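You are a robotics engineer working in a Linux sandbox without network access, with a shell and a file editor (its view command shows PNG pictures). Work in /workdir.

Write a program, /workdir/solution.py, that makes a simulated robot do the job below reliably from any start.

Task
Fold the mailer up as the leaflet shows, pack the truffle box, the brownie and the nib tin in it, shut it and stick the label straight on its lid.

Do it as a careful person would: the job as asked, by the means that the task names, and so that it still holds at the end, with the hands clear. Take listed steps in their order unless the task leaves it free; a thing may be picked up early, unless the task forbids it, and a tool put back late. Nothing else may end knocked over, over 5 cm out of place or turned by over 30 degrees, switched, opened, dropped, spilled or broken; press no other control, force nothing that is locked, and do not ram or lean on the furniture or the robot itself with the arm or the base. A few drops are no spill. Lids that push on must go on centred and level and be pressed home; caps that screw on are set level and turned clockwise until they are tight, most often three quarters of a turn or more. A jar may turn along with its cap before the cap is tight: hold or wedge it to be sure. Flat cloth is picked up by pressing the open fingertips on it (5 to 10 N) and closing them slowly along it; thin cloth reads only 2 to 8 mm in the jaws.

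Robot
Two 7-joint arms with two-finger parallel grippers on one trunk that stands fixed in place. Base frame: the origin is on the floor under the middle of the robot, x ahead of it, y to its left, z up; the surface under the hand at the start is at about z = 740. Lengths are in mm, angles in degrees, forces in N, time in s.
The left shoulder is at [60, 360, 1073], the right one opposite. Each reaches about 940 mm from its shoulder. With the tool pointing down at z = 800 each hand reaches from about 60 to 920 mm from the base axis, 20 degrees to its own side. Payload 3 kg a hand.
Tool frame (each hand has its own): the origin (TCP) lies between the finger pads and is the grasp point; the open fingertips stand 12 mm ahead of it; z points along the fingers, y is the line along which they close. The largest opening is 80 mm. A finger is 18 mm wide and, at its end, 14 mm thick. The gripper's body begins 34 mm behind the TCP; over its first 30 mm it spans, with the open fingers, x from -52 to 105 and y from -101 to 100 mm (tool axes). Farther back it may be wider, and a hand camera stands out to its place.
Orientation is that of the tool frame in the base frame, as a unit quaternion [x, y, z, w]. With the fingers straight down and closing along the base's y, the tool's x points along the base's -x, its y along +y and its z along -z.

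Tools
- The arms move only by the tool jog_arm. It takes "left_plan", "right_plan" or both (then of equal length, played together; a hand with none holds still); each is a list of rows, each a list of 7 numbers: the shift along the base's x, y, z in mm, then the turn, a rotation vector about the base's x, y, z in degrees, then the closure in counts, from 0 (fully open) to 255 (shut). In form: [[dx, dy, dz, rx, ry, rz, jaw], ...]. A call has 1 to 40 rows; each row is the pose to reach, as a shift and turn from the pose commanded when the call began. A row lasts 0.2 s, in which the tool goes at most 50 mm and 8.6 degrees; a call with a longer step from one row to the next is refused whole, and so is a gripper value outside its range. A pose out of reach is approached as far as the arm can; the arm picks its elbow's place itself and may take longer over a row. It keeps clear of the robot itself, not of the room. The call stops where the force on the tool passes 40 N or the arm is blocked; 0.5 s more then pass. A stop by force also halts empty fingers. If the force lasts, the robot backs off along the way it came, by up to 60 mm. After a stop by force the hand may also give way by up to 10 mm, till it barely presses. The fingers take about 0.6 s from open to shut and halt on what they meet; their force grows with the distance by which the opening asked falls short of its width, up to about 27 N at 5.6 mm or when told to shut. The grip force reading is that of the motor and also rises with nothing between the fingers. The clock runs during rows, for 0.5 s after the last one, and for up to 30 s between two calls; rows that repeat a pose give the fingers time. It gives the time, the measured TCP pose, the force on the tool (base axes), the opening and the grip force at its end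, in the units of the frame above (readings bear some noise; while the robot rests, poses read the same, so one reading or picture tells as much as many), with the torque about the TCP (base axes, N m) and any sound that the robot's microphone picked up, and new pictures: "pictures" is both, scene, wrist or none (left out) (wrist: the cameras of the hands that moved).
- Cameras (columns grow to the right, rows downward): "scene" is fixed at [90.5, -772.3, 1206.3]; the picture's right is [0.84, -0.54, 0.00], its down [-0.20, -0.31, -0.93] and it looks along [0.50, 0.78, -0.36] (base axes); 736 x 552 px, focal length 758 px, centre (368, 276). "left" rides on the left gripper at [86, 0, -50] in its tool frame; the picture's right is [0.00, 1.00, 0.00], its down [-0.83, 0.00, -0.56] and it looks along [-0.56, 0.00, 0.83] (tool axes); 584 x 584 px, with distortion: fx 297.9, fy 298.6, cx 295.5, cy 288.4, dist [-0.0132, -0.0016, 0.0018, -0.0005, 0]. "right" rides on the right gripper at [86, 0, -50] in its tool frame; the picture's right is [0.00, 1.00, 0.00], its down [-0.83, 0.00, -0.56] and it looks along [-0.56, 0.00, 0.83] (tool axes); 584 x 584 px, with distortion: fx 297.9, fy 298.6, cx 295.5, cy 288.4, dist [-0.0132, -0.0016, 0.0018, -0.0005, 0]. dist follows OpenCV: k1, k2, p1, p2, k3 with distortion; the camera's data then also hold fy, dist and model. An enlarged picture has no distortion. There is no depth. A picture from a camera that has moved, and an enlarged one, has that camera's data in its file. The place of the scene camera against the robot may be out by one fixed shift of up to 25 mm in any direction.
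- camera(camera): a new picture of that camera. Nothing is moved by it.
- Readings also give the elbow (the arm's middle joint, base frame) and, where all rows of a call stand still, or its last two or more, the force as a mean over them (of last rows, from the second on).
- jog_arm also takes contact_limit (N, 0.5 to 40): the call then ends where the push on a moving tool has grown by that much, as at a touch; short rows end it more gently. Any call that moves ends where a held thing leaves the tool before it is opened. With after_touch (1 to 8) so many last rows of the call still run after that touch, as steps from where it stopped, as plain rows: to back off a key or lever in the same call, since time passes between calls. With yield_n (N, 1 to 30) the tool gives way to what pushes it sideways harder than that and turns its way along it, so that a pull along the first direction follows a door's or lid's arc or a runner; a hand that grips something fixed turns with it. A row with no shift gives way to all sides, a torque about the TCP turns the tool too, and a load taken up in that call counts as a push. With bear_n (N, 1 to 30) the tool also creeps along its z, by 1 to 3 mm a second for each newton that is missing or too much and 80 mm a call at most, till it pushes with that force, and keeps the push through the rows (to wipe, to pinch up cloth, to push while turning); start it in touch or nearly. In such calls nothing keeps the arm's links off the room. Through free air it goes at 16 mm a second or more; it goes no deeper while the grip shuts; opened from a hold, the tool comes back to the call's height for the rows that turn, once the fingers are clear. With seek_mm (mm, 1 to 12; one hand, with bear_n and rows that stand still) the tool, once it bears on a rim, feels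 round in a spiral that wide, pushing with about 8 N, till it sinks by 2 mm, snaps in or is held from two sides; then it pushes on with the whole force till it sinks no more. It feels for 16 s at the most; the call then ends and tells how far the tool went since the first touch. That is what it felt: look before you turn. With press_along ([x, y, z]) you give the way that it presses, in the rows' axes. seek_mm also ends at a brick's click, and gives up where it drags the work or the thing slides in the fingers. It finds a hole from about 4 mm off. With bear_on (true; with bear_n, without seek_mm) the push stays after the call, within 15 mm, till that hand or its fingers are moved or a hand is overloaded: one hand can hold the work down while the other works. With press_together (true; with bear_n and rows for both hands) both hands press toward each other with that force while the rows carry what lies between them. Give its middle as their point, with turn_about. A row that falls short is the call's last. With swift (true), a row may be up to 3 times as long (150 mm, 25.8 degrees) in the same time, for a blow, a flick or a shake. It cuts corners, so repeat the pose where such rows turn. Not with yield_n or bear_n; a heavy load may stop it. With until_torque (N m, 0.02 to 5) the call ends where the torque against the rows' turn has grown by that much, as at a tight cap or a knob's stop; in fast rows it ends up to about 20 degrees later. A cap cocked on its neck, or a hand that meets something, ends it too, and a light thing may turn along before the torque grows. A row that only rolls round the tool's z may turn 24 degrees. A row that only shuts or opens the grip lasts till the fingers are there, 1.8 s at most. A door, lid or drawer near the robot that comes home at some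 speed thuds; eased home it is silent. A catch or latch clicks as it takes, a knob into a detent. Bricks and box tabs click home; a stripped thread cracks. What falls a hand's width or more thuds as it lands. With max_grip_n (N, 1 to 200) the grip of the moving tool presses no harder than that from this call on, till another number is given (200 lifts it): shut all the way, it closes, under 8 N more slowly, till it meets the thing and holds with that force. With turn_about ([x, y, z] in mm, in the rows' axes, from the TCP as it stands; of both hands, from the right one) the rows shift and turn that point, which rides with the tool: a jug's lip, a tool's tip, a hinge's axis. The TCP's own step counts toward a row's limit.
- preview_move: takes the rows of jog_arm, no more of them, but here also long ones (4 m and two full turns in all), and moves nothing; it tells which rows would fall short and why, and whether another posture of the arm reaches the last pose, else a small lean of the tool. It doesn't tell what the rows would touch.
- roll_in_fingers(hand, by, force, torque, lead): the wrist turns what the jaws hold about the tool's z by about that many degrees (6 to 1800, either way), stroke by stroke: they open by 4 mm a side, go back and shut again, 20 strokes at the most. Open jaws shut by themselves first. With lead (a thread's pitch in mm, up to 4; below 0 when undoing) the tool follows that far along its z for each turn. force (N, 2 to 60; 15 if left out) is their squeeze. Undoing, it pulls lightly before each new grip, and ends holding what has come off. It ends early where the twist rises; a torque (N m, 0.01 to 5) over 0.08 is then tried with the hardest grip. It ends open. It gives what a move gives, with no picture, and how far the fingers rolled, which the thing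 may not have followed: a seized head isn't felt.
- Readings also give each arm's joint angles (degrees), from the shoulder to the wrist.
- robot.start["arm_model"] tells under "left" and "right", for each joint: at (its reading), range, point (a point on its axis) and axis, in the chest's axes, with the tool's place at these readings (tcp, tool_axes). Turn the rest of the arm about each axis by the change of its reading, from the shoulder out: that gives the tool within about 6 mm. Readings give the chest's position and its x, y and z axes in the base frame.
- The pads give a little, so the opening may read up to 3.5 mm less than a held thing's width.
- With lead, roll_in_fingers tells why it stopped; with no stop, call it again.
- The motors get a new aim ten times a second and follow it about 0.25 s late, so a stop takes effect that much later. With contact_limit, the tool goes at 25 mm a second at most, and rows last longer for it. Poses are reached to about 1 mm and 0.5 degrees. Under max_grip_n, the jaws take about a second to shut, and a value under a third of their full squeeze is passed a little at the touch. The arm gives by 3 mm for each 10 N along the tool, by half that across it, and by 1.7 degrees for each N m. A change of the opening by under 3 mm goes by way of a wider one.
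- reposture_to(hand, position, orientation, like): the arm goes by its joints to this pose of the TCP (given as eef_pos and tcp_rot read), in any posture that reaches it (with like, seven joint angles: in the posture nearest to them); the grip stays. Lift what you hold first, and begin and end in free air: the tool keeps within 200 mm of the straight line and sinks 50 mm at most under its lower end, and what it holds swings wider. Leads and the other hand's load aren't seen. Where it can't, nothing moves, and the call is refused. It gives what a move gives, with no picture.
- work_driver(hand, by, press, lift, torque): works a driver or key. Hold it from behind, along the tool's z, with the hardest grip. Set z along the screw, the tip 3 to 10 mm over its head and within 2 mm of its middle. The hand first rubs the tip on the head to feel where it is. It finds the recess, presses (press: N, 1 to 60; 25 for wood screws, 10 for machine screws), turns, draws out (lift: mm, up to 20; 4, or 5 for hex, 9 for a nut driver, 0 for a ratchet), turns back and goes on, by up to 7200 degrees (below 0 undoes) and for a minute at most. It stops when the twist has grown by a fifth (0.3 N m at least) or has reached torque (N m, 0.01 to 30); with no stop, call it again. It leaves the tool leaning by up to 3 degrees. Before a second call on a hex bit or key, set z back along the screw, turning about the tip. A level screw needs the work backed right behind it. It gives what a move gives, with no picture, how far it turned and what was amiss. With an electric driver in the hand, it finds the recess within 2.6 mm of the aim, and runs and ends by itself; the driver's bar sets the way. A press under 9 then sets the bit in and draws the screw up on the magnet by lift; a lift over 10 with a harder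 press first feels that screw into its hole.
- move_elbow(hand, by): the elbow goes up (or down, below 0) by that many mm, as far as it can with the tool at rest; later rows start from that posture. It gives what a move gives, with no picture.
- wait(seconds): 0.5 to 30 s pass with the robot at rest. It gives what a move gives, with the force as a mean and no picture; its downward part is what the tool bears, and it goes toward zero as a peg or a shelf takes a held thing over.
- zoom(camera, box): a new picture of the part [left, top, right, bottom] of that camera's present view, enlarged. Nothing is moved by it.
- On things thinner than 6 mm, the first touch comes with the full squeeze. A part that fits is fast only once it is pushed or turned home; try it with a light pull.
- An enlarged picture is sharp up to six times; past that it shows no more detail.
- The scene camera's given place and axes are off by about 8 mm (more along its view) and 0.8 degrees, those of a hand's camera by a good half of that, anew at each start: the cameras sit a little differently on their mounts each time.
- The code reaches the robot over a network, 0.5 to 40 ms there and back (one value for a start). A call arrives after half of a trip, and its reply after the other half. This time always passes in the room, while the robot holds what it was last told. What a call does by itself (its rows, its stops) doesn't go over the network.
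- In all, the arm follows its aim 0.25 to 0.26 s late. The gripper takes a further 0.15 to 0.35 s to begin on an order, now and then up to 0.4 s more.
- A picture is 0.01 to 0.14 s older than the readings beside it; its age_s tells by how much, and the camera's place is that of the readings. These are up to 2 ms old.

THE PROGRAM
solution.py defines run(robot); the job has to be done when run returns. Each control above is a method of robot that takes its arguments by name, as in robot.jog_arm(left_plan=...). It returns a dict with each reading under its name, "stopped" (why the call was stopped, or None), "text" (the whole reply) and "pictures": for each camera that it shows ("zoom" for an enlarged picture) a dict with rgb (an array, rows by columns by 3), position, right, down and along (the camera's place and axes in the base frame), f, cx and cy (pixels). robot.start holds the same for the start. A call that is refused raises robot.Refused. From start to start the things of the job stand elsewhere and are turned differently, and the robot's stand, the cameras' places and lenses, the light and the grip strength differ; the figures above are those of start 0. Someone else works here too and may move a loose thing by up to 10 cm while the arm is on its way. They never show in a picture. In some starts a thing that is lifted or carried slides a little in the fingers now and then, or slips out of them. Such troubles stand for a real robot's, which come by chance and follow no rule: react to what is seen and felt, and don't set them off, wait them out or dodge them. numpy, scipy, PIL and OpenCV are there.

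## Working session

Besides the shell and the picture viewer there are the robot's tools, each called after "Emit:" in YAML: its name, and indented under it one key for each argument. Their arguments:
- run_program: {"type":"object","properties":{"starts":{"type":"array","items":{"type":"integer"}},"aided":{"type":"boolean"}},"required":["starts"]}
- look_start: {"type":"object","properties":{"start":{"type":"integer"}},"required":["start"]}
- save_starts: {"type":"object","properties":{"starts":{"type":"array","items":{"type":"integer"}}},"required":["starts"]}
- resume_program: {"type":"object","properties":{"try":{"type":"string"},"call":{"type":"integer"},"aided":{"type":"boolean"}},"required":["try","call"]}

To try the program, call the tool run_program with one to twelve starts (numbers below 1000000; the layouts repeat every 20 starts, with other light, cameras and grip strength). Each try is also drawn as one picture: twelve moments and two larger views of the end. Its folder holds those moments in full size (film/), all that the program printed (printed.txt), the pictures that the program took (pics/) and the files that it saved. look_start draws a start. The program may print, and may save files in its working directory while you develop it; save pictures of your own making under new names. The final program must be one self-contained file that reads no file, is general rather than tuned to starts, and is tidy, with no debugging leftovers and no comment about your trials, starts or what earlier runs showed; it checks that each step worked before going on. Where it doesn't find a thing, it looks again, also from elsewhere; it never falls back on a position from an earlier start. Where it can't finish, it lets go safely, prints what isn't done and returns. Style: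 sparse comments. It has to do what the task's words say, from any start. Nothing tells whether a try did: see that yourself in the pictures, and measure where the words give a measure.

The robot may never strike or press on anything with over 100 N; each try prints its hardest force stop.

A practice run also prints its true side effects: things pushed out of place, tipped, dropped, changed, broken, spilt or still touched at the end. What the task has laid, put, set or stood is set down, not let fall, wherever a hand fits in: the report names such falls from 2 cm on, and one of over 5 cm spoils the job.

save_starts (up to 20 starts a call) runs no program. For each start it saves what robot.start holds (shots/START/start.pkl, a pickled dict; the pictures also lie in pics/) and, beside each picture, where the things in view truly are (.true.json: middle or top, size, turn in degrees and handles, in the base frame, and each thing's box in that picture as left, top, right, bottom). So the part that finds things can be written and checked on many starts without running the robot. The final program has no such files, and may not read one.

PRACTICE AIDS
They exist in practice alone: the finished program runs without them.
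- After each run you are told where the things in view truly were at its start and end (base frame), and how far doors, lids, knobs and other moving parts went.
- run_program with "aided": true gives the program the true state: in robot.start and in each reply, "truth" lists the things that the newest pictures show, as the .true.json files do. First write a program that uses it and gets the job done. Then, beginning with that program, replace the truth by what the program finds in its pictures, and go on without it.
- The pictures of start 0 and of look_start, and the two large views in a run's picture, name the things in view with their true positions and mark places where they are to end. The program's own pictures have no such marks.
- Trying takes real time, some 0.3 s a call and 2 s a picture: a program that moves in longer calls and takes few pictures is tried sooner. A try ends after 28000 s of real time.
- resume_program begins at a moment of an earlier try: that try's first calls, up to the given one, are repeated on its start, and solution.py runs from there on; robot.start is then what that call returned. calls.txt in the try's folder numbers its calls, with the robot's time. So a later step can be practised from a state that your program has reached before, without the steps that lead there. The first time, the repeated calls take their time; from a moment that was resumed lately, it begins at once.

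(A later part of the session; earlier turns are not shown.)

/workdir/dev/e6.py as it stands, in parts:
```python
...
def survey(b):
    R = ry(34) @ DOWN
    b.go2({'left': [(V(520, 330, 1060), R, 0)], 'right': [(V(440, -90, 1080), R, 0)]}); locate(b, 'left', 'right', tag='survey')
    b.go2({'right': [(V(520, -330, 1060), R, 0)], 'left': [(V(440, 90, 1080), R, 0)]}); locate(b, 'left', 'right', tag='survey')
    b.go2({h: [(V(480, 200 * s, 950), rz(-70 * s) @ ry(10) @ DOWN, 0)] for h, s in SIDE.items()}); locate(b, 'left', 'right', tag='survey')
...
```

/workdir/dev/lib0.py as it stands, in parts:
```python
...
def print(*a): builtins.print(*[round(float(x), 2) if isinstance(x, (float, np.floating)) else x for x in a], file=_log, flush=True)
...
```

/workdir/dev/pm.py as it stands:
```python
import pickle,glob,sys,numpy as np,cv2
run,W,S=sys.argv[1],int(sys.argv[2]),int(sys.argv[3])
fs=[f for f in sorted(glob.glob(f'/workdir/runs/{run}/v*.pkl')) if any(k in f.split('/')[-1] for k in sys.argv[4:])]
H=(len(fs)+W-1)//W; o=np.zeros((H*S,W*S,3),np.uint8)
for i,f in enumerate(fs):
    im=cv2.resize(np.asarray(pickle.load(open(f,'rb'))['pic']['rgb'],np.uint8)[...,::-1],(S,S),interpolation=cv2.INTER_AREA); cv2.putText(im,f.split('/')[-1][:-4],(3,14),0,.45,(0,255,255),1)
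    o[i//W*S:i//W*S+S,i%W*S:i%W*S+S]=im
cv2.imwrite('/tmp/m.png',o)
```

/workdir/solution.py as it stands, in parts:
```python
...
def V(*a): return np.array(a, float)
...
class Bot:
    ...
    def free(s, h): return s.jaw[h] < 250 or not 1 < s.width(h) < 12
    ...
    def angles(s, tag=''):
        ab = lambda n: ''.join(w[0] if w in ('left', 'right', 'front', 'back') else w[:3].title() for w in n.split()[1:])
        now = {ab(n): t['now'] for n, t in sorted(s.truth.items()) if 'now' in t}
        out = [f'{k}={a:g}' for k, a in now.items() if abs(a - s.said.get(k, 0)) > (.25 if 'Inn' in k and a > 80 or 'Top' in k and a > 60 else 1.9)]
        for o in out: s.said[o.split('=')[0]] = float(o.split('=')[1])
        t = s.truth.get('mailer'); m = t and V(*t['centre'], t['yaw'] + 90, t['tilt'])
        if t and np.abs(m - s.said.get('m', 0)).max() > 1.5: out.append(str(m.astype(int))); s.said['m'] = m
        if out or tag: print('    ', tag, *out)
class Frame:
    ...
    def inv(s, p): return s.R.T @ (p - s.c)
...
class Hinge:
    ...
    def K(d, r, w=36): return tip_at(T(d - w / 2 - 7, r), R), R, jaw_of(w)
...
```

```bash
cd /workdir; python3 - <<'E'
import pickle,glob,json
f=sorted(glob.glob('runs/045_start100/v*.pkl'))
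d=pickle.load(open(f[0],'rb'))
for k,v in d['pic'].items():
    if k!='rgb': print(k,v)
for k,v in d['truth'].items(): print(k,v)
s=pickle.load(open('shots/0/start.pkl','rb'))
print(s.keys()); print(s['pictures'].keys()); print({k:v for k,v in s['pictures']['scene'].items() if k!='rgb'})
E
```

```text
position [ 475.8  330.3 1148.2]
right [0.0033 1.     0.0013]
down [ 1.     -0.0033  0.0048]
along [ 0.0048  0.0013 -1.    ]
f 297.9
cx 295.5
cy 288.4
fy 298.6
dist [-0.0132 -0.0016  0.0018 -0.0005  0.    ]
model radial
age_s 0.045
mailer {'name': 'mailer', 'centre': [365.0, -91.0, 741.0], 'size': [196.0, 113.0, 3.0], 'yaw': -89.0, 'tilt': 0, 'foot_top_z': [740.0, 743.0]}
truffle box {'name': 'truffle box', 'centre': [608.0, 319.0, 770.0], 'size': [40.0, 76.0, 36.0], 'yaw': -20.0, 'tilt': 0, 'foot_top_z': [752.0, 788.0]}
mailer inside {'name': 'mailer inside', 'top': [369.0, -91.0, 743.0], 'size': [152.0, 86.0], 'yaw': -89.0}
brownie {'name': 'brownie', 'centre': [688.0, 290.0, 761.0], 'size': [34.0, 78.0, 18.0], 'yaw': -17.0, 'tilt': 0, 'foot_top_z': [752.0, 770.0]}
nib tin {'name': 'nib tin', 'centre': [765.0, 262.0, 763.0], 'size': [45.0, 45.0, 22.0], 'yaw': 70.0, 'tilt': 0, 'foot_top_z': [752.0, 774.0]}
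label {'name': 'label', 'centre': [544.0, -389.0, 815.0], 'size': [56.0, 80.0, 0.0], 'yaw': -118.0, 'tilt': 0, 'foot_top_z': [814.0, 816.0]}
small beech board {'name': 'small beech board', 'centre': [688.0, 290.0, 746.0], 'size': [140.0, 260.0, 12.0], 'yaw': 70.0, 'tilt': 0, 'foot_top_z': [740.0, 752.0]}
mailer right lid wing {'name': 'mailer right lid wing', 'centre': [540.0, -198.0, 741.0], 'handles': [[552.0, -219.0, 741.0]], 'moves': 'turns', 'axis': [-1.0, -0.02, 0.0], 'pivot': [537.0, -175.0, 741.0], 'now': 0.0, 'shut_open': [90.0, 0.0]}
mailer left lid wing {'name': 'mailer left lid wing', 'centre': [536.0, 21.0, 741.0], 'handles': [[547.0, 43.0, 741.0]], 'moves': 'turns', 'axis': [1.0, 0.02, 0.0], 'pivot': [534.0, -1.0, 741.0], 'now': 0.0, 'shut_open': [90.0, 0.0]}
mailer right back ear {'name': 'mailer right back ear', 'centre': [452.0, -210.0, 741.0], 'handles': [[449.0, -229.0, 741.0]], 'moves': 'turns', 'axis': [-1.0, -0.02, 0.0], 'pivot': [454.0, -185.0, 741.0], 'now': 0.0, 'shut_open': [90.0, 0.0]}
label feeder {'name': 'label feeder', 'centre': [582.0, -409.0, 777.0], 'size': [120.0, 118.0, 75.0], 'yaw': -118.0, 'tilt': 0, 'foot_top_z': [740.0, 815.0]}
mailer lid {'name': 'mailer lid', 'centre': [537.0, -88.0, 741.0], 'moves': 'turns', 'axis': [0.02, -1.0, 0.0], 'pivot': [482.0, -89.0, 741.0], 'now': -0.0, 'shut_open': [90.0, 0.0]}
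mailer leaflet {'name': 'mailer leaflet', 'centre': [797.0, -147.0, 873.0], 'size': [420.0, 193.0, 265.0], 'yaw': -86.0, 'tilt': 0, 'foot_top_z': [740.0, 1005.0]}
mailer back wall {'name': 'mailer back wall', 'centre': [452.0, -90.0, 741.0], 'moves': 'turns', 'axis': [0.02, -1.0, 0.0], 'pivot': [421.0, -90.0, 741.0], 'now': -0.0, 'shut_open': [90.0, 0.0]}
mailer right outer wall {'name': 'mailer right outer wall', 'centre': [367.0, -220.0, 741.0], 'moves': 'turns', 'axis': [-1.0, -0.02, 0.0], 'pivot': [366.0, -190.0, 741.0], 'now': -0.0, 'shut_open': [90.0, 0.0]}
mailer right wall top {'name': 'mailer right wall top', 'centre': [368.0, -254.0, 741.0], 'moves': 'turns', 'axis': [-1.0, -0.02, 0.0], 'pivot': [368.0, -251.0, 741.0], 'now': 0.0, 'shut_open': [90.0, 0.0]}
mailer left back ear {'name': 'mailer left back ear', 'centre': [448.0, 30.0, 741.0], 'handles': [[444.0, 50.0, 741.0]], 'moves': 'turns', 'axis': [1.0, 0.02, 0.0], 'pivot': [451.0, 5.0, 741.0], 'now': 0.0, 'shut_open': [90.0, 0.0]}
mailer left outer wall {'name': 'mailer left outer wall', 'centre': [362.0, 38.0, 741.0], 'moves': 'turns', 'axis': [1.0, 0.02, 0.0], 'pivot': [363.0, 7.0, 741.0], 'now': -0.0, 'shut_open': [90.0, 0.0]}
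mailer tuck flap {'name': 'mailer tuck flap', 'centre': [619.0, -87.0, 741.0], 'handles': [[638.0, -86.0, 741.0]], 'moves': 'turns', 'axis': [0.02, -1.0, 0.0], 'pivot': [592.0, -87.0, 741.0], 'now': -0.0, 'shut_open': [90.0, 0.0]}
dict_keys(['stopped', 'text', 'clock', 'left_eef_pos', 'left_tcp_rot', 'left_contact_force', 'left_wrist_torque', 'left_grip_width', 'left_grip_force', 'left_joint angles', 'left_elbow', 'right_eef_pos', 'right_tcp_rot', 'right_contact_force', 'right_wrist_torque', 'right_grip_width', 'right_grip_force', 'right_joint angles', 'right_elbow', 'chest position', 'chest axes', 'pictures', 'arm_model'])
dict_keys(['scene', 'right', 'left'])
{'position': array([  90.5, -772.3, 1206.3]), 'right': array([ 0.8404, -0.5419,  0.    ]), 'down': array([-0.1975, -0.3063, -0.9312]), 'along': array([ 0.5046,  0.7826, -0.3644]), 'f': 758.3, 'cx': 368.0, 'cy': 276.0, 'age_s': 0.129}
```

```bash
cd /workdir; python3 dev/pm.py 045_start100 4 440 survey; cp /tmp/m.png /tmp/m1.png; python3 dev/pm.py 041_start59 6 320 flat edge lifted lid sidehold pinch held ears flap rolled box overbox rim; cd dev; python3 plan.py
```

```text
(no output)
```

View /tmp/m1.png

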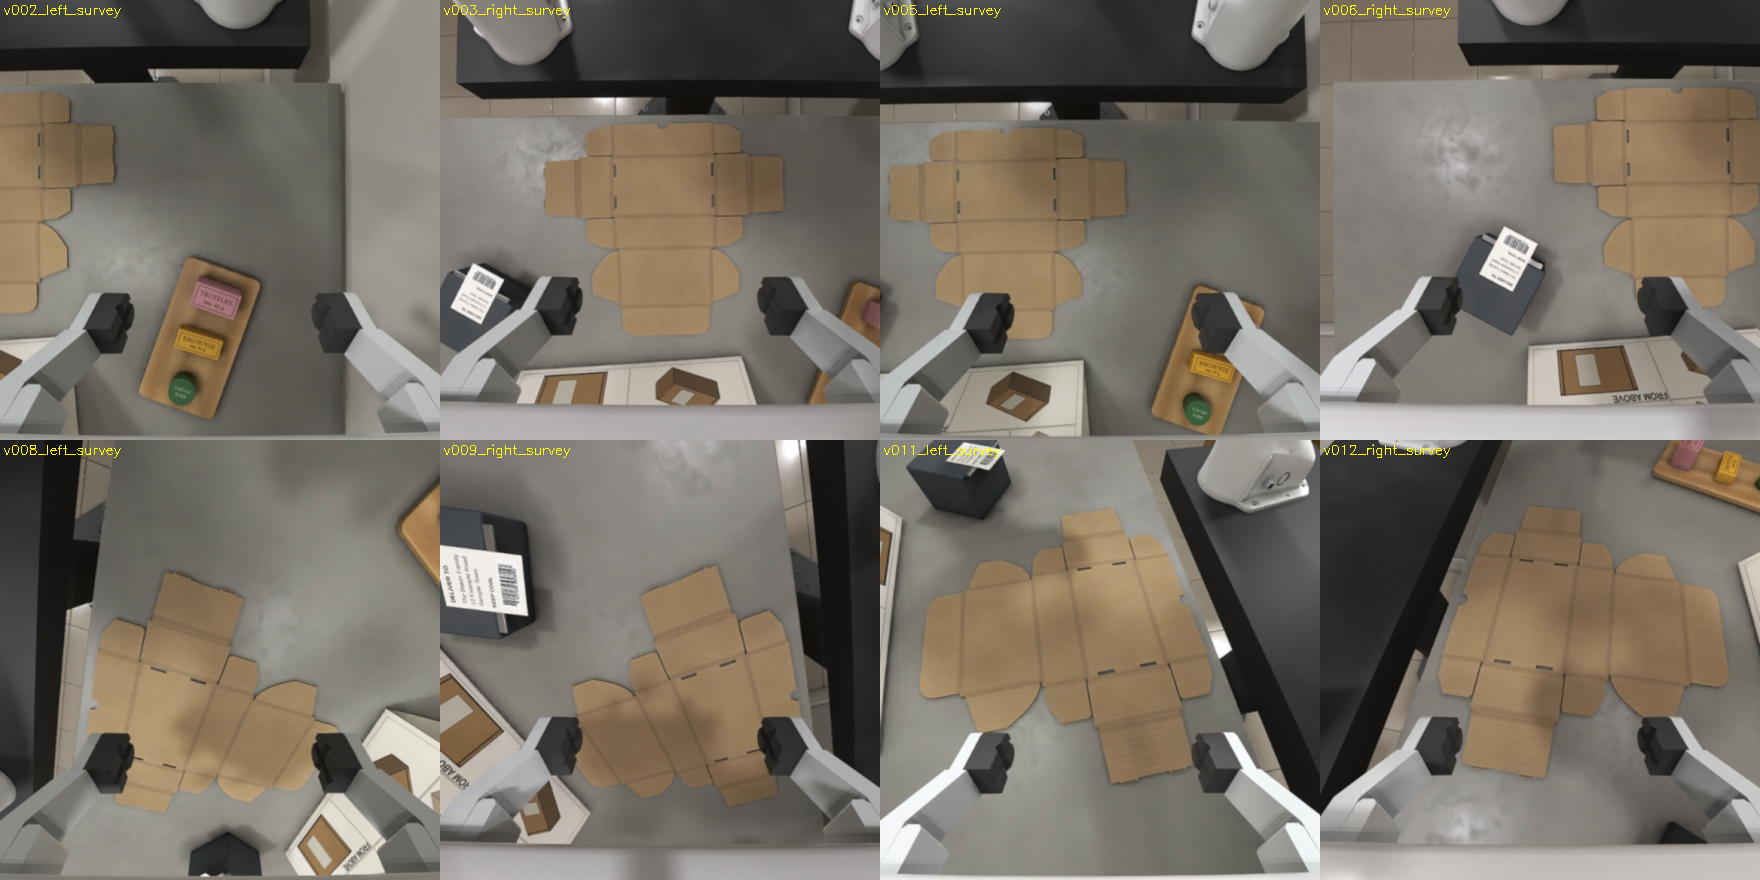

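View /tmp/m.png

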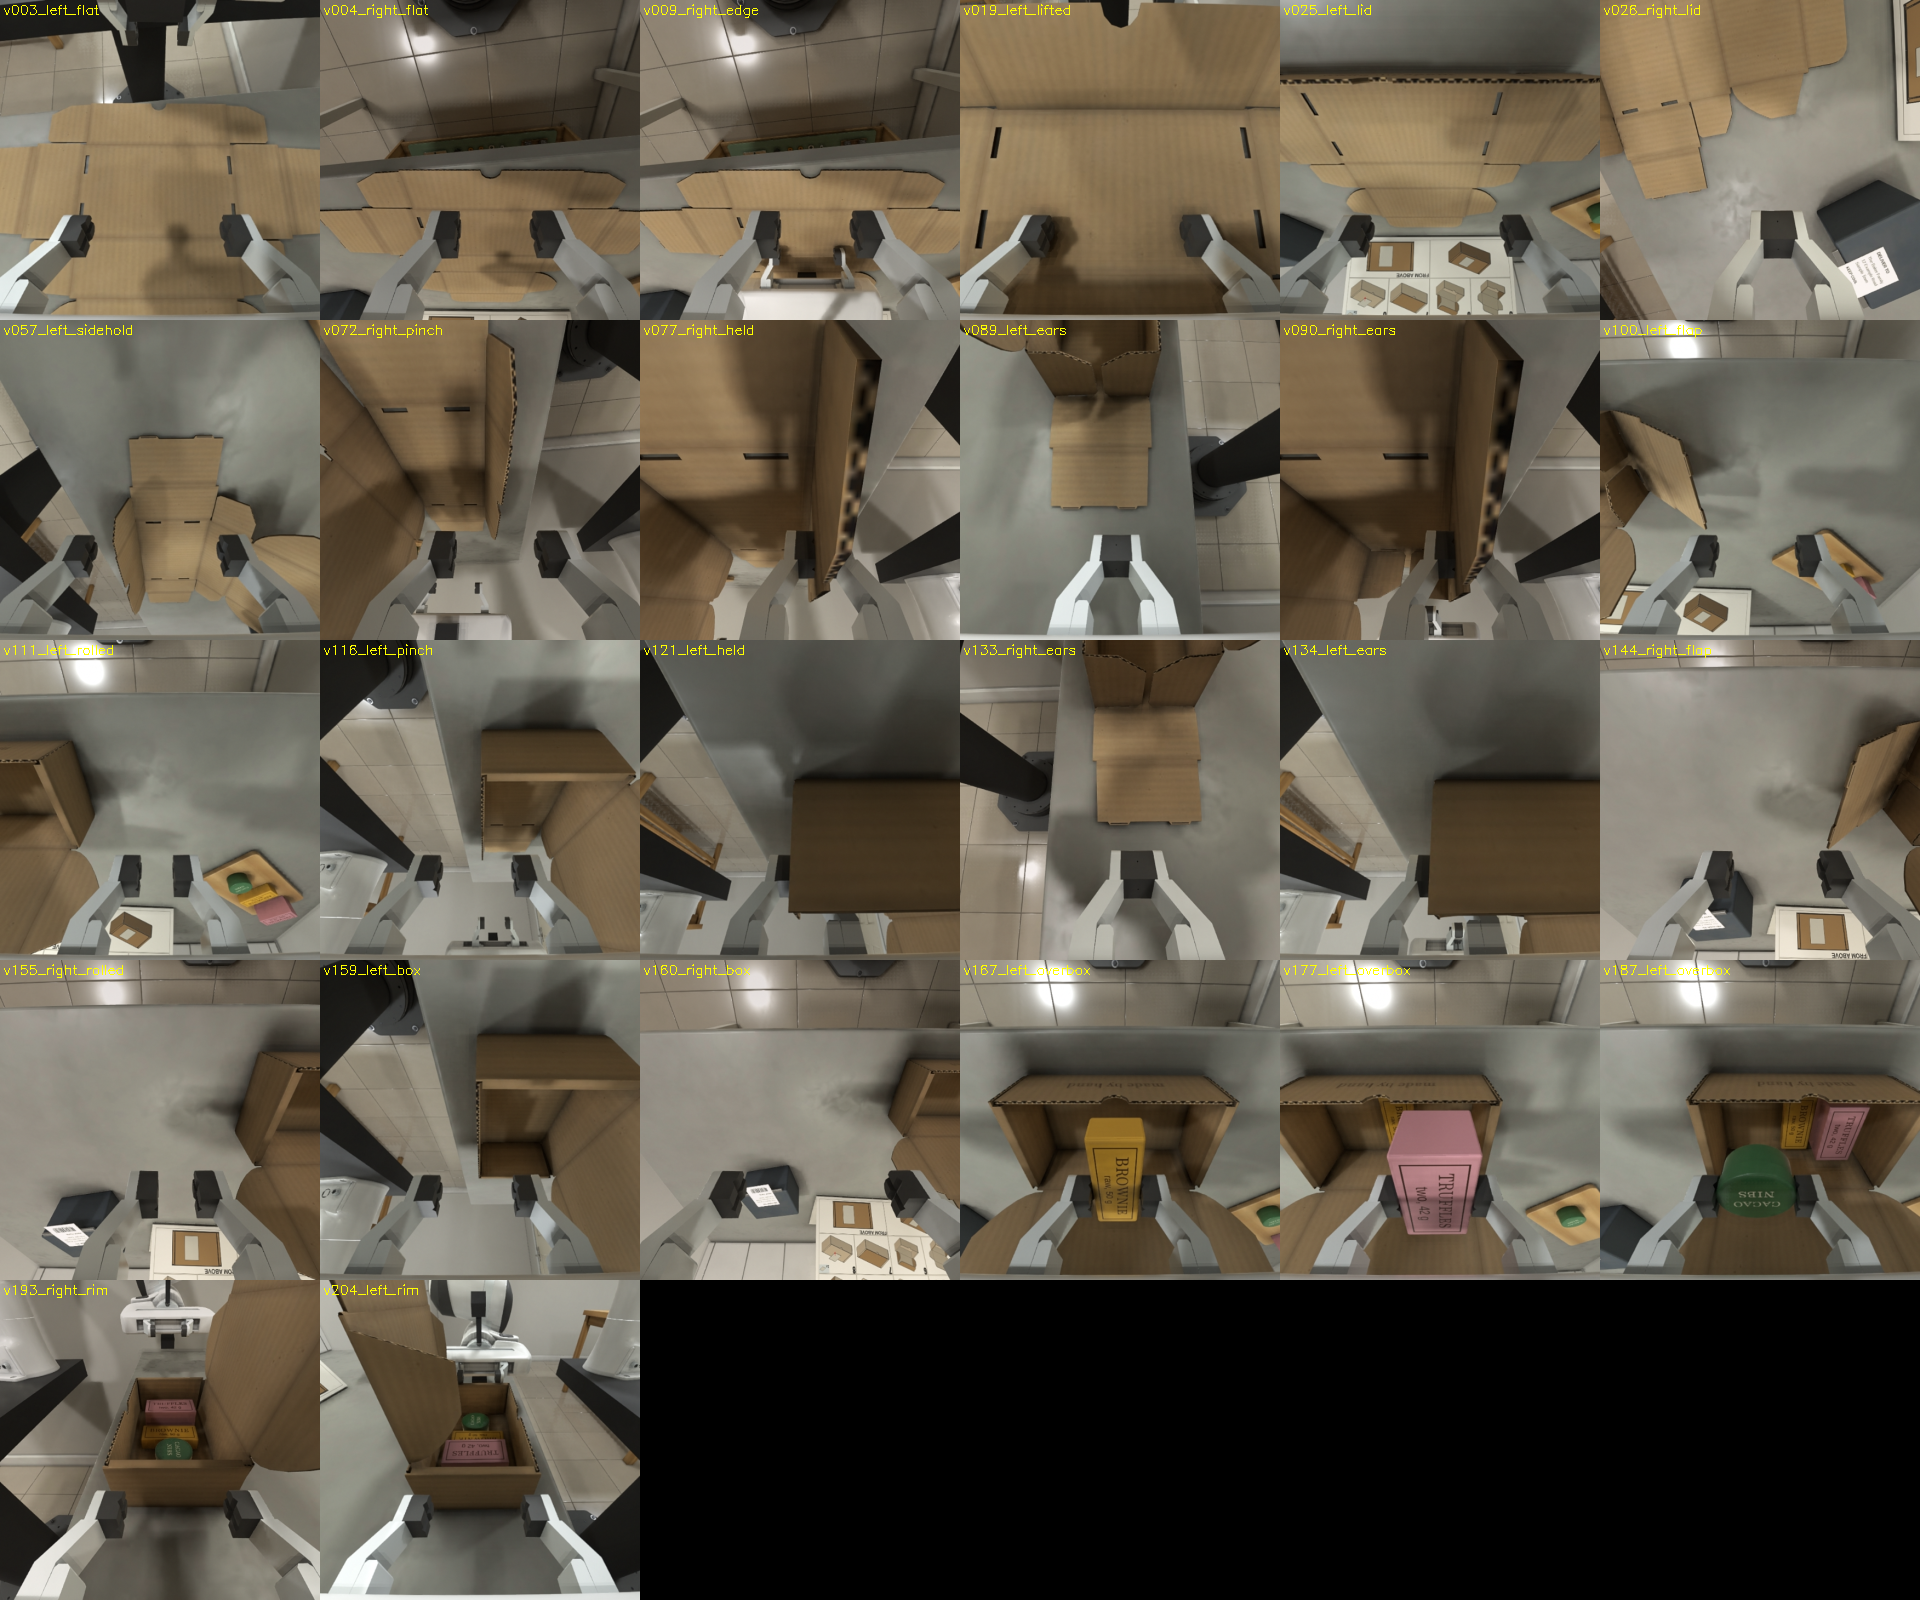

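View /tmp/plan.png

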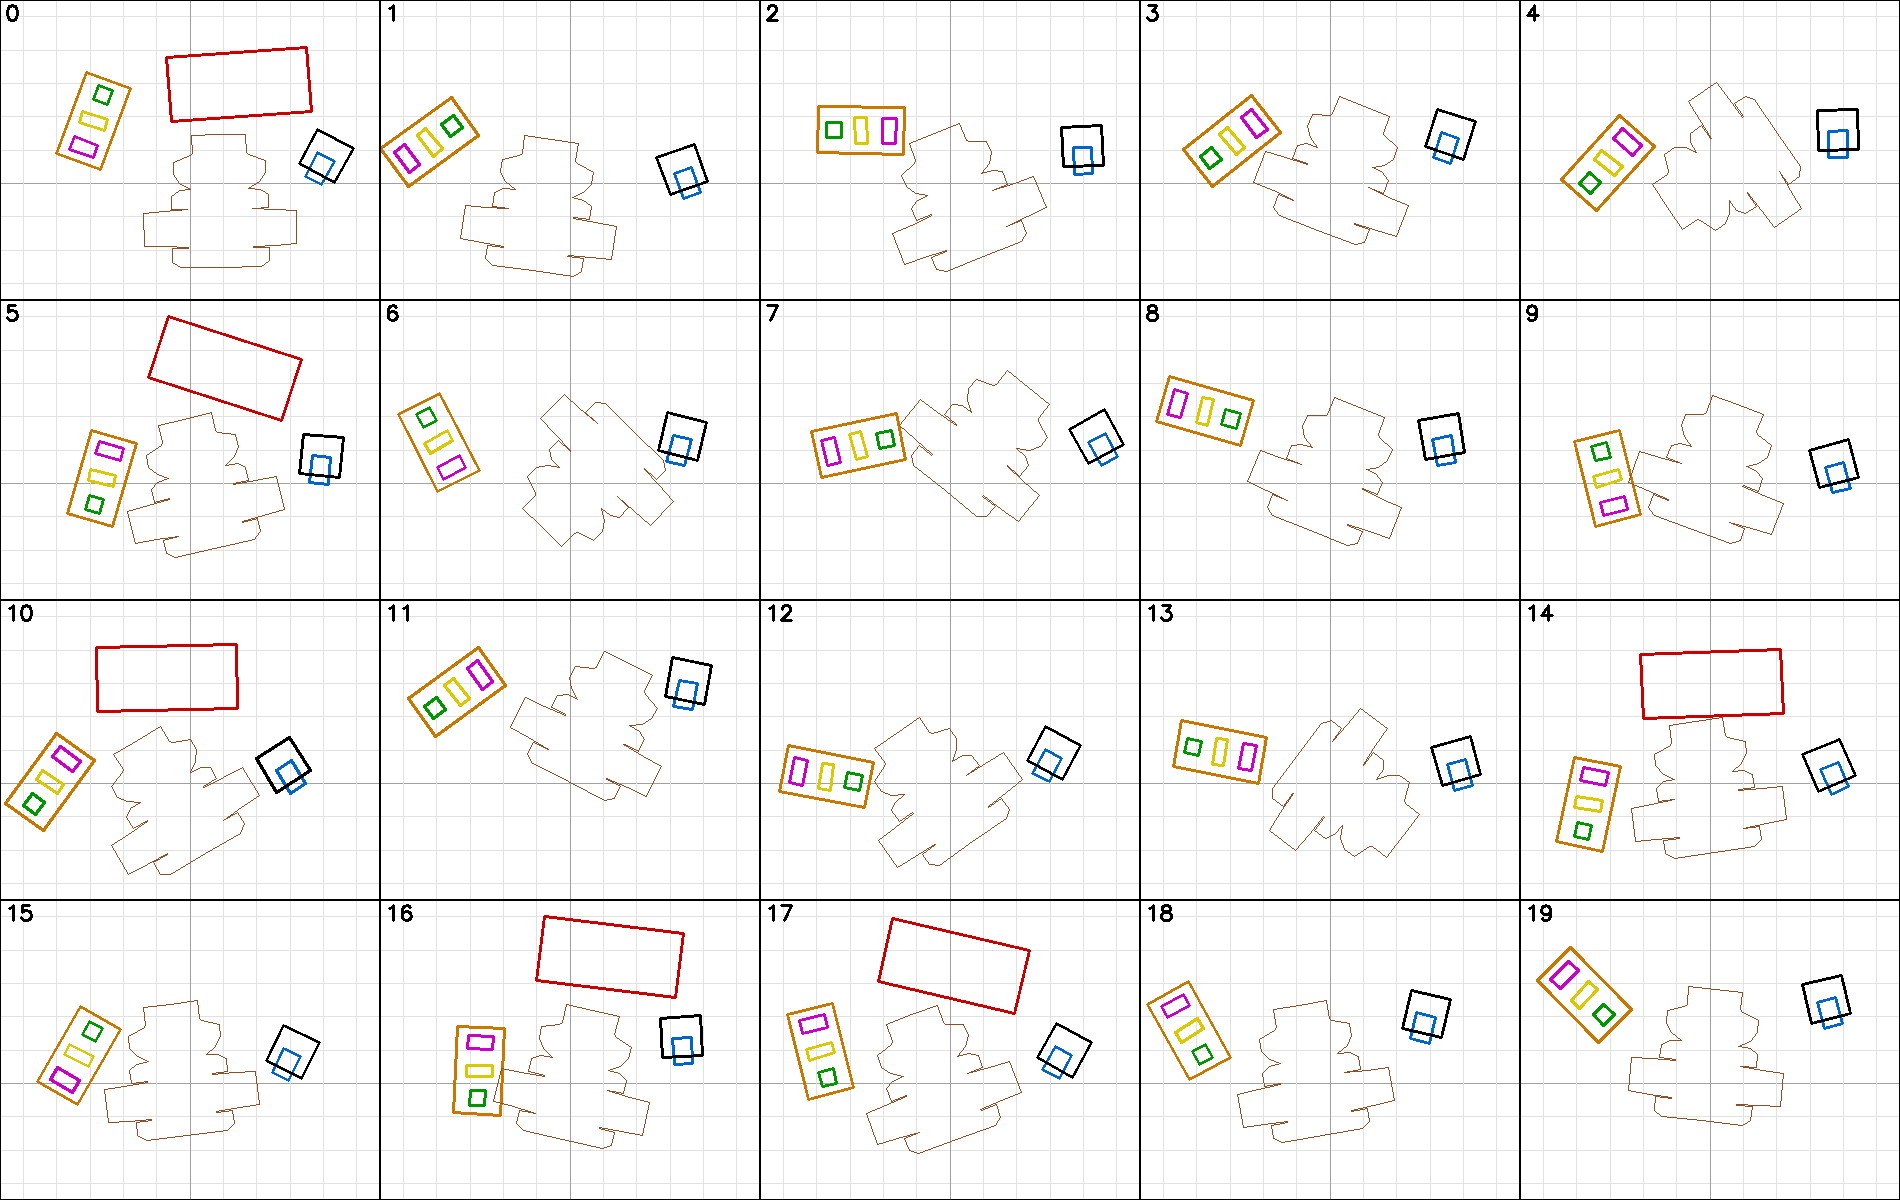

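```bash
mkdir -p /workdir/src; cd /workdir/src
cat > a_base.py <<'E'
"""Folds the mailer, packs the three goods, shuts it and sticks the label on its lid."""
import re

import cv2
import numpy as np
from scipy.spatial.transform import Rotation

TABLE = 740.0
TIP = 12.3
UP = np.array([0., 0., 1.])
DOWN = np.diag([-1., 1., -1.])
SIDE = {'left': 1, 'right': -1}
OTHER = {'left': 'right', 'right': 'left'}


class Failed(Exception):
    pass


def vec(*a):
    return np.array(a, float)


def sin(a):
    return np.sin(np.radians(a))


def cos(a):
    return np.cos(np.radians(a))


def wrap(a, period=360):
    return (a + period / 2) % period - period / 2


def rotmat(v):
    return cv2.Rodrigues(np.radians(vec(*v)))[0]


def rotvec(R):
    return np.degrees(Rotation.from_matrix(R).as_rotvec())


def rx(a):
    return rotmat((a, 0, 0))


def ry(a):
    return rotmat((0, a, 0))


def rz(a):
    return rotmat((0, 0, a))


def rectangle(u0, u1, v0, v1):
    return [(u0, v0), (u1, v0), (u1, v1), (u0, v1)]


def block(x, y, z, n=4):
    return np.stack(np.meshgrid(*(np.linspace(*span, n) for span in (x, y, z))), -1).reshape(-1, 3)


class Frame:
    """Axes on the table; for the mailer u points to the lid and v to its left."""

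    def __init__(self, x, y, yaw):
        self.origin, self.yaw, self.R = vec(x, y, TABLE), yaw, rz(yaw)

    def __call__(self, u, v, z):
        return self.origin + self.R @ vec(u, v, z)

    def local(self, p):
        return (p - self.origin) @ self.R
E
cat > b_vision.py <<'E'


# ---------------------------------------------------------------- seeing

HAND_BODY = [block((-31, 31), (-100, 100), (-100, -34)), block((-52, -29), (-20, 20), (-110, -43)),
             block((-45, 45), (-45, 45), (-260, -100)), block((30, 110), (-18, 18), (-100, -44))]


def finger_blocks(width):
    out = []
    for s in (1, -1):
        pad = s * width / 2, s * (width / 2 + 15)
        out.append(block((-10, 10), pad, (-14, TIP + 1), 2))
        out.append(np.vstack([block((-11, 11), pad, (-14, -6), 2),
                              block((-13, 13), (s * (6 + width / 4), s * (42 + width / 3)), (-40, -34), 2)]))
    return out


class View:
    """A hand camera's picture without distortion, and which of its pixels the robot hides."""

    def __init__(self, picture, hand, readings, mount):
        self.K = np.array([[picture['f'], 0, picture['cx']], [0, picture['fy'], picture['cy']], [0, 0, 1]])
        self.rgb = cv2.undistort(np.float32(picture['rgb']), self.K, vec(*picture['dist']))
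        self.given = vec(*picture['position']), np.c_[picture['right'], picture['down'], picture['along']]
        self.hand, self.mount, self.tones = hand, mount, {}
        self.free = np.zeros(self.rgb.shape[:2], np.uint8)
        self.free[6:525, 6:-6] = 1
        for h in SIDE:
            p, R = vec(*readings[h + '_eef_pos']), Rotation.from_quat(readings[h + '_tcp_rot']).as_matrix()
            blocks = finger_blocks(readings[h + '_grip_width']) + (HAND_BODY if h != hand else [])
            self.hide([b @ R.T + p for b in blocks])
            if h != hand:
                forearm = np.linspace(p - 207 * R[:, 2], readings[h + '_elbow'], 8)
                self.hide([np.vstack([q + block(*[(-55, 55)] * 3, 2) for q in forearm])])

    def pose(self):
        p, R = self.given
        return p + R @ self.mount[:3], R @ rotmat(self.mount[3:])

    def to_camera(self, points):
        p, R = self.pose()
        return (points - p) @ R

    def pixels(self, q):
        return q @ self.K[:2].T / np.maximum(q[..., 2:], 1)

    def draw(self, solids, shrink=1):
        mask = np.zeros([n // shrink for n in self.free.shape], np.uint8)
        p, R = self.pose()
        for solid in solids:
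            q = (solid - p) @ R
            q = q[q[:, 2] > 8]
            if len(q) > 2:
                px = np.clip((self.pixels(q) + .5) / shrink - .5, -4000, 4000)
                cv2.fillConvexPoly(mask, cv2.convexHull(np.int32(px * 8)), 1, shift=3)
        return mask

    def hide(self, solids):
        self.free[cv2.dilate(self.draw(solids), np.ones((11, 11))) > 0] = 0

    def tone(self, colour):
        if colour not in self.tones:
            self.tones[colour] = np.float32(colour(*cv2.GaussianBlur(self.rgb, (0, 0), .7).transpose(2, 0, 1)))
        return self.tones[colour]


def sample(image, px):
    px = np.float32(px)
    return cv2.remap(np.float32(image), px[..., 0], px[..., 1], cv2.INTER_LINEAR)


# Each tone is about 1 on its thing and about 0 around it.
def brown(r, g, b):
    return np.clip((r - b) / (r + b + 20) / .27, -.3, 1.2)


def pink(r, g, b):
    return np.clip((r + b - 2 * g) / (r + b + 2 * g + 40) / .13, -.2, 1.2)


def yellow(r, g, b):
    return np.clip(((g - b) / (g + b + 20) - .2) / .33, -.2, 1.2)


def green(r, g, b):
    return np.clip((g - r) / (g + r + 20) / .28, -.2, 1.2)


class Slab:
    """A convex piece of a thing, with points along the rims of its two faces."""

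    def __init__(self, outline, low, high, joint=None, spacing=5):
        self.outline = np.float32(outline)
        self.joint, self.high = joint, high
        corners = np.c_[self.outline, np.zeros(len(outline))]
        rims = []
        for a, b in zip(corners, np.roll(corners, -1, 0)):
            length = np.linalg.norm(b - a)
            n = max(1, round(length / spacing))
            along = (b - a) / length
            side = np.cross(along, UP)
            side *= np.sign(side @ (a - corners.mean(0)))
            for k in range(n):
                p = a + (b - a) * (k + .5) / n
                rims += [(p + low * UP, along, side, -UP), (p + high * UP, along, side, UP)]
        self.rims = np.array(rims)
        self.solid = np.vstack([corners + low * UP, corners + high * UP, self.rims[::3, 0]])


class Thing:
    """Slabs on hinges; the state is x, y, yaw and the hinges' angles."""

    def __init__(self, name, colour, slabs, hinges=None):
        self.name, self.colour, self.slabs, self.hinges = name, colour, slabs, hinges or {}
        self.index = {k: i for i, k in enumerate(['x', 'y', 'yaw', *self.hinges])}
        self.state = np.zeros(len(self.index))
        self.doubt = np.zeros(len(self.index))

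    def __getitem__(self, key):
        return self.state[self.index[key]]

    @property
    def frame(self):
        return Frame(*self.state[:3])

    def placements(self, state):
        F = Frame(*state[:3])
        out = {None: (F.R, F.origin)}
        for (name, (parent, pivot, axis)), angle in zip(self.hinges.items(), state[3:]):
            R, p = out[parent]
            Q = rotmat(axis * angle)
            out[name] = R @ Q, p + R @ (pivot - Q @ pivot)
        return out

    def solids(self, state=None):
        placed = self.placements(self.state if state is None else state)
        return [s.solid @ placed[s.joint][0].T + placed[s.joint][1] for s in self.slabs]

    def rims(self):
        """Rim points with their directions, and how each moves with the state."""
        placed = self.placements(self.state)
        rims, motions = [], []
        for slab in self.slabs:
            R, p = placed[slab.joint]
            rim = slab.rims @ R.T
            rim[:, 0] += p
            motion = np.zeros((len(rim), len(self.state), 3))
            motion[:, :2] = np.eye(3)[:2]
            motion[:, 2] = np.radians(np.cross(UP, rim[:, 0] - placed[None][1]))
            joint = slab.joint
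            while joint:
                parent, pivot, axis = self.hinges[joint]
                R, p = placed[parent]
                motion[:, self.index[joint]] = np.radians(np.cross(R @ axis, rim[:, 0] - p - R @ pivot))
                joint = parent
            rims.append(rim)
            motions.append(motion)
        return np.vstack(rims), np.vstack(motions)

    def edges(self, view, reach):
        """Pixel gaps from the model's silhouette to the picture's, with their derivatives."""
        rims, motions = self.rims()
        R = view.pose()[1]
        q = view.to_camera(rims[:, 0])
        along, side, face = (rims[:, i] @ R for i in (1, 2, 3))
        normal = np.cross(q, along)
        a, b = (normal * side).sum(1), (normal * face).sum(1)
        normal *= (np.sign(a + b) / np.maximum(np.hypot(normal[:, 0], normal[:, 1]), 1e-6))[:, None]
        px, out = view.pixels(q), normal[:, :2]
        probe = px[:, None] + out[:, None] * vec(-4, 0, 2.5, 5)[:, None]
        keep = (a * b > 0) & (q[:, 2] > 25) & (sample(view.free, probe).min(1) > .9)
        keep &= sample(view.draw(self.solids()), probe[:, 2:]).max(1) < .3
        if not keep.any():
            return np.zeros(0), np.zeros(0), np.zeros((0, len(self.state) + 6)), np.zeros(0)
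        q, px, out, normal = q[keep], px[keep], out[keep], normal[keep]
        steps = np.arange(-reach - 2, reach + 2.1, .5)
        line = px[:, None] + out[:, None] * steps[:, None]
        profile = sample(view.tone(self.colour), line)
        drop = sum(profile[:, 3 - k:len(steps) - 3 - k] - profile[:, 3 + k:len(steps) - 3 + k] for k in (1, 2, 3)) / 3
        drop *= sample(view.free, line[:, 3:-3]) > .9
        steps = steps[3:-3]
        best = 1 + np.argmax((drop * (1 - .5 * (steps / (reach + 1)) ** 2))[:, 1:-1], 1)
        before, peak, after = (drop[np.arange(len(best)), best + k] for k in (-1, 0, 1))
        gap = steps[best] + np.clip(.25 * (after - before) / np.maximum(2 * peak - before - after, 1e-4), -.5, .5)
        gain = normal * view.K[0, 0] / q[:, 2:]
        slope = np.c_[np.einsum('nk,njk->nj', gain @ R.T, motions[keep]), -gain, np.radians(np.cross(gain, q))]
        noise = np.hypot(1.2, view.K[0, 0] / q[:, 2] * 1.2)
        return gap, np.clip(peak / .15 - .6, 0, 1), slope, noise

    def fit(self, views, doubt, reaches=(12, 8, 5, 3, 3, 2), mounts=None):
        """Pulls the silhouette onto the pictures; gives the share of it that was found and its size."""
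        n = len(self.state)
        spread = np.r_[doubt, np.tile(vec(3, 3, 3, .35, .35, .35) if mounts else np.full(6, 1e-4), 2)]
        moved = np.zeros(n + 12)
        for reach in reaches:
            H = np.diag(1 / np.maximum(spread, 1e-4) ** 2)
            g, found, total = -H @ moved, 0, 0
            for view in views:
                gap, sure, slope, noise = self.edges(view, reach)
                cols = np.r_[:n, n + 6 * (view.hand == 'right') + np.arange(6)]
                weight = sure / (1 + (gap / (noise * reach / 4)) ** 2) ** 2 / noise ** 2
                H[np.ix_(cols, cols)] += slope.T @ (slope * weight[:, None])
                g[cols] += slope.T @ (gap * weight)
                found += ((sure > .3) & (np.abs(gap) < .9 * noise)).sum()
                total += len(gap)
            step = np.linalg.solve(H, g)
            moved += step
            self.state += step[:n]
            for i, hand in enumerate(mounts or ()):
                mounts[hand] += step[n + 6 * i:n + 6 * i + 6]
        self.doubt = np.sqrt(np.diag(np.linalg.inv(H))[:n])
        return found / max(total, 1), total

    def scorer(self, views, shrink=4):
        """A function that tells how much more of the thing's colour than of others a state covers."""
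        maps = [cv2.resize(np.clip(3 * v.tone(self.colour) - 1.8, -1, 1) * v.free, None,
                           fx=1 / shrink, fy=1 / shrink, interpolation=cv2.INTER_AREA) for v in views]

        def score(state):
            solids = self.solids(state)
            return sum((m * v.draw(solids, shrink)).sum() for v, m in zip(views, maps))
        return score

    def search(self, views, period=360, cell=3.):
        """Finds the thing anywhere on the table by its top face; gives how well that matched, up to 2."""
        height = max(s.high for s in self.slabs)
        x, y = np.meshgrid(np.arange(140, 1050, cell), np.arange(-680, 680, cell), indexing='ij')
        ground = np.stack([x, y, np.full_like(x, TABLE + height)], -1)
        total, count = np.zeros_like(x), np.full_like(x, .3)
        for view in views:
            q = view.to_camera(ground)
            px = view.pixels(q)
            seen = (sample(view.free, px) > .9) & (q[..., 2] > 20)
            total += seen * np.clip(4 * sample(view.tone(self.colour), px) - 2, -1, 1)
            count += seen
        mosaic = np.float32(total / count)
        radius = max(np.linalg.norm(s.outline, axis=1).max() for s in self.slabs)
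        half, best = int(radius / cell) + 7, -9
        for yaw in np.arange(0, period, min(15, 900 / radius)):
            shape = np.zeros((2 * half + 1,) * 2, np.float32)
            for slab in self.slabs:
                cv2.fillConvexPoly(shape, np.int32((slab.outline @ rz(yaw)[1::-1, :2].T / cell + half) * 8), 1, shift=3)
            ring = cv2.dilate(shape, cv2.getStructuringElement(cv2.MORPH_ELLIPSE, (13, 13))) - shape
            match = cv2.filter2D(mosaic, -1, shape / shape.sum() - ring / ring.sum(), borderType=cv2.BORDER_CONSTANT)
            at = np.unravel_index(match.argmax(), match.shape)
            if match[at] > best:
                best, self.state[:3] = match[at], (x[at], y[at], wrap(yaw, period))
        return best


def make_mailer():
    hinges, slabs = {}, [Slab(rectangle(-56.5, 56.5, -98, 98), 0, 3)]

    def panel(name, parent, pivot, outward, outline):
        hinges[name] = parent, vec(*pivot, 1.5), np.cross(vec(*outward, 0), UP)
        slabs.append(Slab(outline, 0, 3, name))

    corner = [(259 + 22 * sin(a), 59.5 + 22 * cos(a)) for a in (0, 22.5, 45, 67.5, 90)]
    panel('front', None, (-56.5, 0), (-1, 0), rectangle(-116.5, -56.5, -94.7, 94.7))
    panel('back', None, (56.5, 0), (1, 0), rectangle(56.5, 117.5, -94.7, 94.7))
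    panel('lid', 'back', (117.5, 0), (1, 0), rectangle(117.5, 227, -87, 87))
    panel('tuck', 'lid', (227, 0), (1, 0), [(227, 81.5), *corner, *[(u, -v) for u, v in corner[::-1]], (227, -81.5)])
    ear = [(2.5, 94.7), (57.5, 94.7), (57.5, 122), (42.5, 146), (2.5, 146)]
    wing = [(3, 0), (5, 10), (10, 20), (20, 32), (33, 43), (48, 51), (84, 51), (103, 0)]
    for side, s in SIDE.items():
        for wall, e in (('front', -1), ('back', 1)):
            panel(f'{side} {wall} ear', wall, (0, 94.7 * s), (0, s), [(e * (56.5 + h), v * s) for h, v in ear])
        panel(f'{side} wing', 'lid', (0, 87 * s), (0, s), [(117.5 + a, (87 + d) * s) for a, d in wing])
        panel(f'{side} outer', None, (0, 98 * s), (0, s), rectangle(-57, 57, 98 * s, 159.3 * s))
        panel(f'{side} top', f'{side} outer', (0, 159.3 * s), (0, s), rectangle(-55, 55, 159.3 * s, 166 * s))
        panel(f'{side} inner', f'{side} top', (0, 166 * s), (0, s), [(-53, 166 * s), (53, 166 * s), (50, 226 * s), (-50, 226 * s)])
    return Thing('mailer', brown, slabs, hinges)
E
cat > t1.py <<'E'
import glob,pickle,sys,time
exec(open('a_base.py').read()); exec(open('b_vision.py').read())
np.set_printoptions(precision=2,suppress=True,linewidth=200)
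def load(run,pat='v*survey.pkl',mounts=None):
    mounts=mounts or {h:np.zeros(6) for h in SIDE}
    D=[pickle.load(open(f,'rb')) for f in sorted(glob.glob(f'/workdir/runs/{run}/{pat}'))]
    return [View(d['pic'],d['cam'],d['r'],mounts[d['cam']]) for d in D],mounts,D
def overlay(t,v):
    im=np.uint8(np.clip(v.rgb[...,::-1],0,255)).copy(); im[v.free==0]//=2
    m=v.draw(t.solids()); e=cv2.dilate(m,np.ones((3,3)))-m; im[e>0]=(0,255,0); return im
if __name__=='__main__':
  for k in range(100,110):
    t0=time.time(); V,mounts,D=load(f'045_start{k}'); m=make_mailer(); s=m.search(V[:4]); t1=time.time(); s0=m.state[:3].copy()
    doubt=np.r_[20,20,10,np.zeros(16)]
    a=m.fit(V,doubt); s1=m.state[:3].copy(); b=m.fit(V,doubt,(6,4,3,3,2,2),mounts); T=D[-1]['truth']['mailer']; tr=vec(*T['centre'][:2],wrap(T['yaw']+90))
    print(k,f'{s:.2f}',s0-tr,s1-tr,f'{a[0]:.2f}',m.state[:3]-tr,f'{b[0]:.2f}',b[1],m.doubt[:3],mounts['left'],mounts['right'],f'{t1-t0:.1f} {time.time()-t1:.1f}')
    if k==109: cv2.imwrite('/tmp/m.png',np.vstack([np.hstack([cv2.resize(overlay(m,v),(440,440),interpolation=cv2.INTER_AREA) for v in V[i:i+4]]) for i in (0,4)]))
E
python3 t1.py
```

```text
100 1.55 [-6.  5. -1.] [-3.84  4.84 -1.32] 0.19 [-0.3   0.72 -0.05] 0.92 2086 [0.1  0.14 0.04] [ 0.17 -0.77  4.55  0.2   0.11  0.1 ] [-2.18  5.61  2.49 -0.35 -0.33  0.08] 1.9 0.9
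101 1.49 [ 0.   -1.    1.78] [ 1.34 -0.83  0.42] 0.42 [0.19 0.65 0.37] 0.90 2096 [0.1  0.15 0.04] [-1.7  -0.09  9.35 -0.12  0.07  0.01] [-0.06 -1.38 -1.28  0.07  0.08 -0.16] 1.8 1.0
102 1.47 [ 1.    2.   -0.08] [0.49 1.42 0.15] 0.29 [-1.76  0.43  0.28] 0.87 2060 [0.11 0.15 0.05] [-1.5  -5.09  6.64  0.15 -0.08  0.29] [-1.53 -0.84 -7.69 -0.02 -0.21  0.08] 1.6 0.9
103 1.54 [-1.   -2.    2.26] [0.59 0.04 0.91] 0.36 [ 1.25 -1.03  0.36] 0.93 1935 [0.1  0.12 0.05] [-0.5   0.02 -6.96 -0.32  0.35  0.04] [-4.57  1.34  2.12  0.43 -0.01 -0.11] 1.6 0.9
104 1.37 [-4.   5.  -1.9] [-1.18  2.85 -1.5 ] 0.23 [ 1.22  0.68 -0.34] 0.92 1891 [0.13 0.13 0.05] [-2.97 -4.05 -6.77  0.19 -0.66  0.41] [-1.35  4.36 -5.67  0.25 -0.28 -0.42] 1.9 1.3
105 1.31 [ 0.   -2.   -0.48] [-0.68 -2.58  0.53] 0.46 [-0.78 -1.2   0.25] 0.90 1981 [0.1  0.14 0.05] [ 2.4   1.83  8.72  0.07  0.42 -0.52] [ 1.12 -0.26  1.52  0.12 -0.06  0.34] 2.0 0.9
106 1.45 [-1.   -1.   -1.37] [-1.18 -0.58 -0.51] 0.38 [ 0.77 -0.61 -0.35] 0.94 1925 [0.12 0.12 0.05] [-2.01  3.83  4.08  0.2   0.08 -0.25] [ 1.97  2.79 10.31  0.68 -0.09  0.25] 1.7 0.9
107 1.27 [ 0.   -1.   -1.66] [ 0.45 -0.53 -0.9 ] 0.27 [ 0.18 -0.29  0.08] 0.94 1785 [0.12 0.12 0.05] [ 3.04  0.5  -1.14  0.45  0.04 -0.27] [-2.43  1.91 10.3  -0.08 -0.44  0.02] 1.8 1.0
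108 1.53 [1.   1.   0.13] [ 0.67  1.79 -0.07] 0.40 [ 1.21  0.87 -0.02] 0.90 1896 [0.11 0.14 0.05] [-1.02  2.17  5.83  0.21  0.41  0.4 ] [-1.54  0.1   2.69 -0.28 -0.16 -0.23] 1.8 0.9
109 1.47 [ 2.   -6.    1.26] [ 2.79 -4.79  0.49] 0.33 [ 0.89 -0.66  0.19] 0.87 1895 [0.11 0.13 0.05] [2.38 5.71 0.13 0.21 0.16 0.07] [ 2.29 -4.84  4.55 -0.    0.05 -0.11] 1.8 1.1
```

```bash
cd /workdir/src; sed -i 's/vec(3, 3, 3, .35, .35, .35)/vec(4, 4, 7, .4, .4, .4)/' b_vision.py; cat > t2.py <<'E'
from t1 import *
acc=0;cnt=0
u,v=np.meshgrid(np.arange(295,-130,-1/3),np.arange(240,-10,-1/3),indexing='ij')
for k in range(100,110):
    V,mounts,D=load(f'045_start{k}'); m=make_mailer(); T=D[-1]['truth']['mailer']; tr=vec(*T['centre'][:2],wrap(T['yaw']+90)); m.state[:3]=tr
    doubt=np.r_[20,20,10,np.zeros(16)]
    b=m.fit(V,doubt,(12,8,6,4,3,3,2,2,2),mounts); print(k,m.state[:3]-tr,b)
    F=m.frame
    for s in (1,-1):
      for w in V:
        P=np.stack([u,v*s,0*u+2.5],-1)@F.R.T+F.origin; q=w.to_camera(P); px=w.pixels(q); ok=(sample(w.free,px)>.9)*(q[...,2]>20)/q[...,2]**2
        acc=acc+np.dstack([sample(w.rgb[...,c],px) for c in (2,1,0)])*ok[...,None]; cnt=cnt+ok
im=np.uint8(np.clip(acc/cnt[...,None]*1.3,0,255)); im2=im.copy()
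for sl in m.slabs: cv2.polylines(im2,[np.int32(np.c_[(240-sl.outline[:,1])*3,(295-sl.outline[:,0])*3]*8)],True,(0,255,0),1,cv2.LINE_AA,3)
cv2.imwrite('/tmp/m1.png',np.hstack([im,im2]))
E
python3 t2.py
```

```text
100 [-0.37  0.55 -0.02] (np.float64(0.9062649450023912), 2091)
101 [0.14 0.92 0.36] (np.float64(0.8951881848499286), 2099)
102 [-1.77  0.48  0.27] (np.float64(0.8728772440562833), 2061)
103 [ 1.25 -1.05  0.35] (np.float64(0.9284603421461898), 1929)
104 [ 1.31  0.73 -0.3 ] (np.float64(0.912401055408971), 1895)
105 [-0.88 -1.17  0.28] (np.float64(0.9035353535353535), 1980)
106 [ 0.8  -0.64 -0.34] (np.float64(0.9148051948051948), 1925)
107 [ 0.14 -0.29  0.1 ] (np.float64(0.9339675433687745), 1787)
108 [ 1.19  0.89 -0.01] (np.float64(0.903957783641161), 1895)
109 [ 0.85 -0.69  0.2 ] (np.float64(0.8765171503957784), 1895)
```

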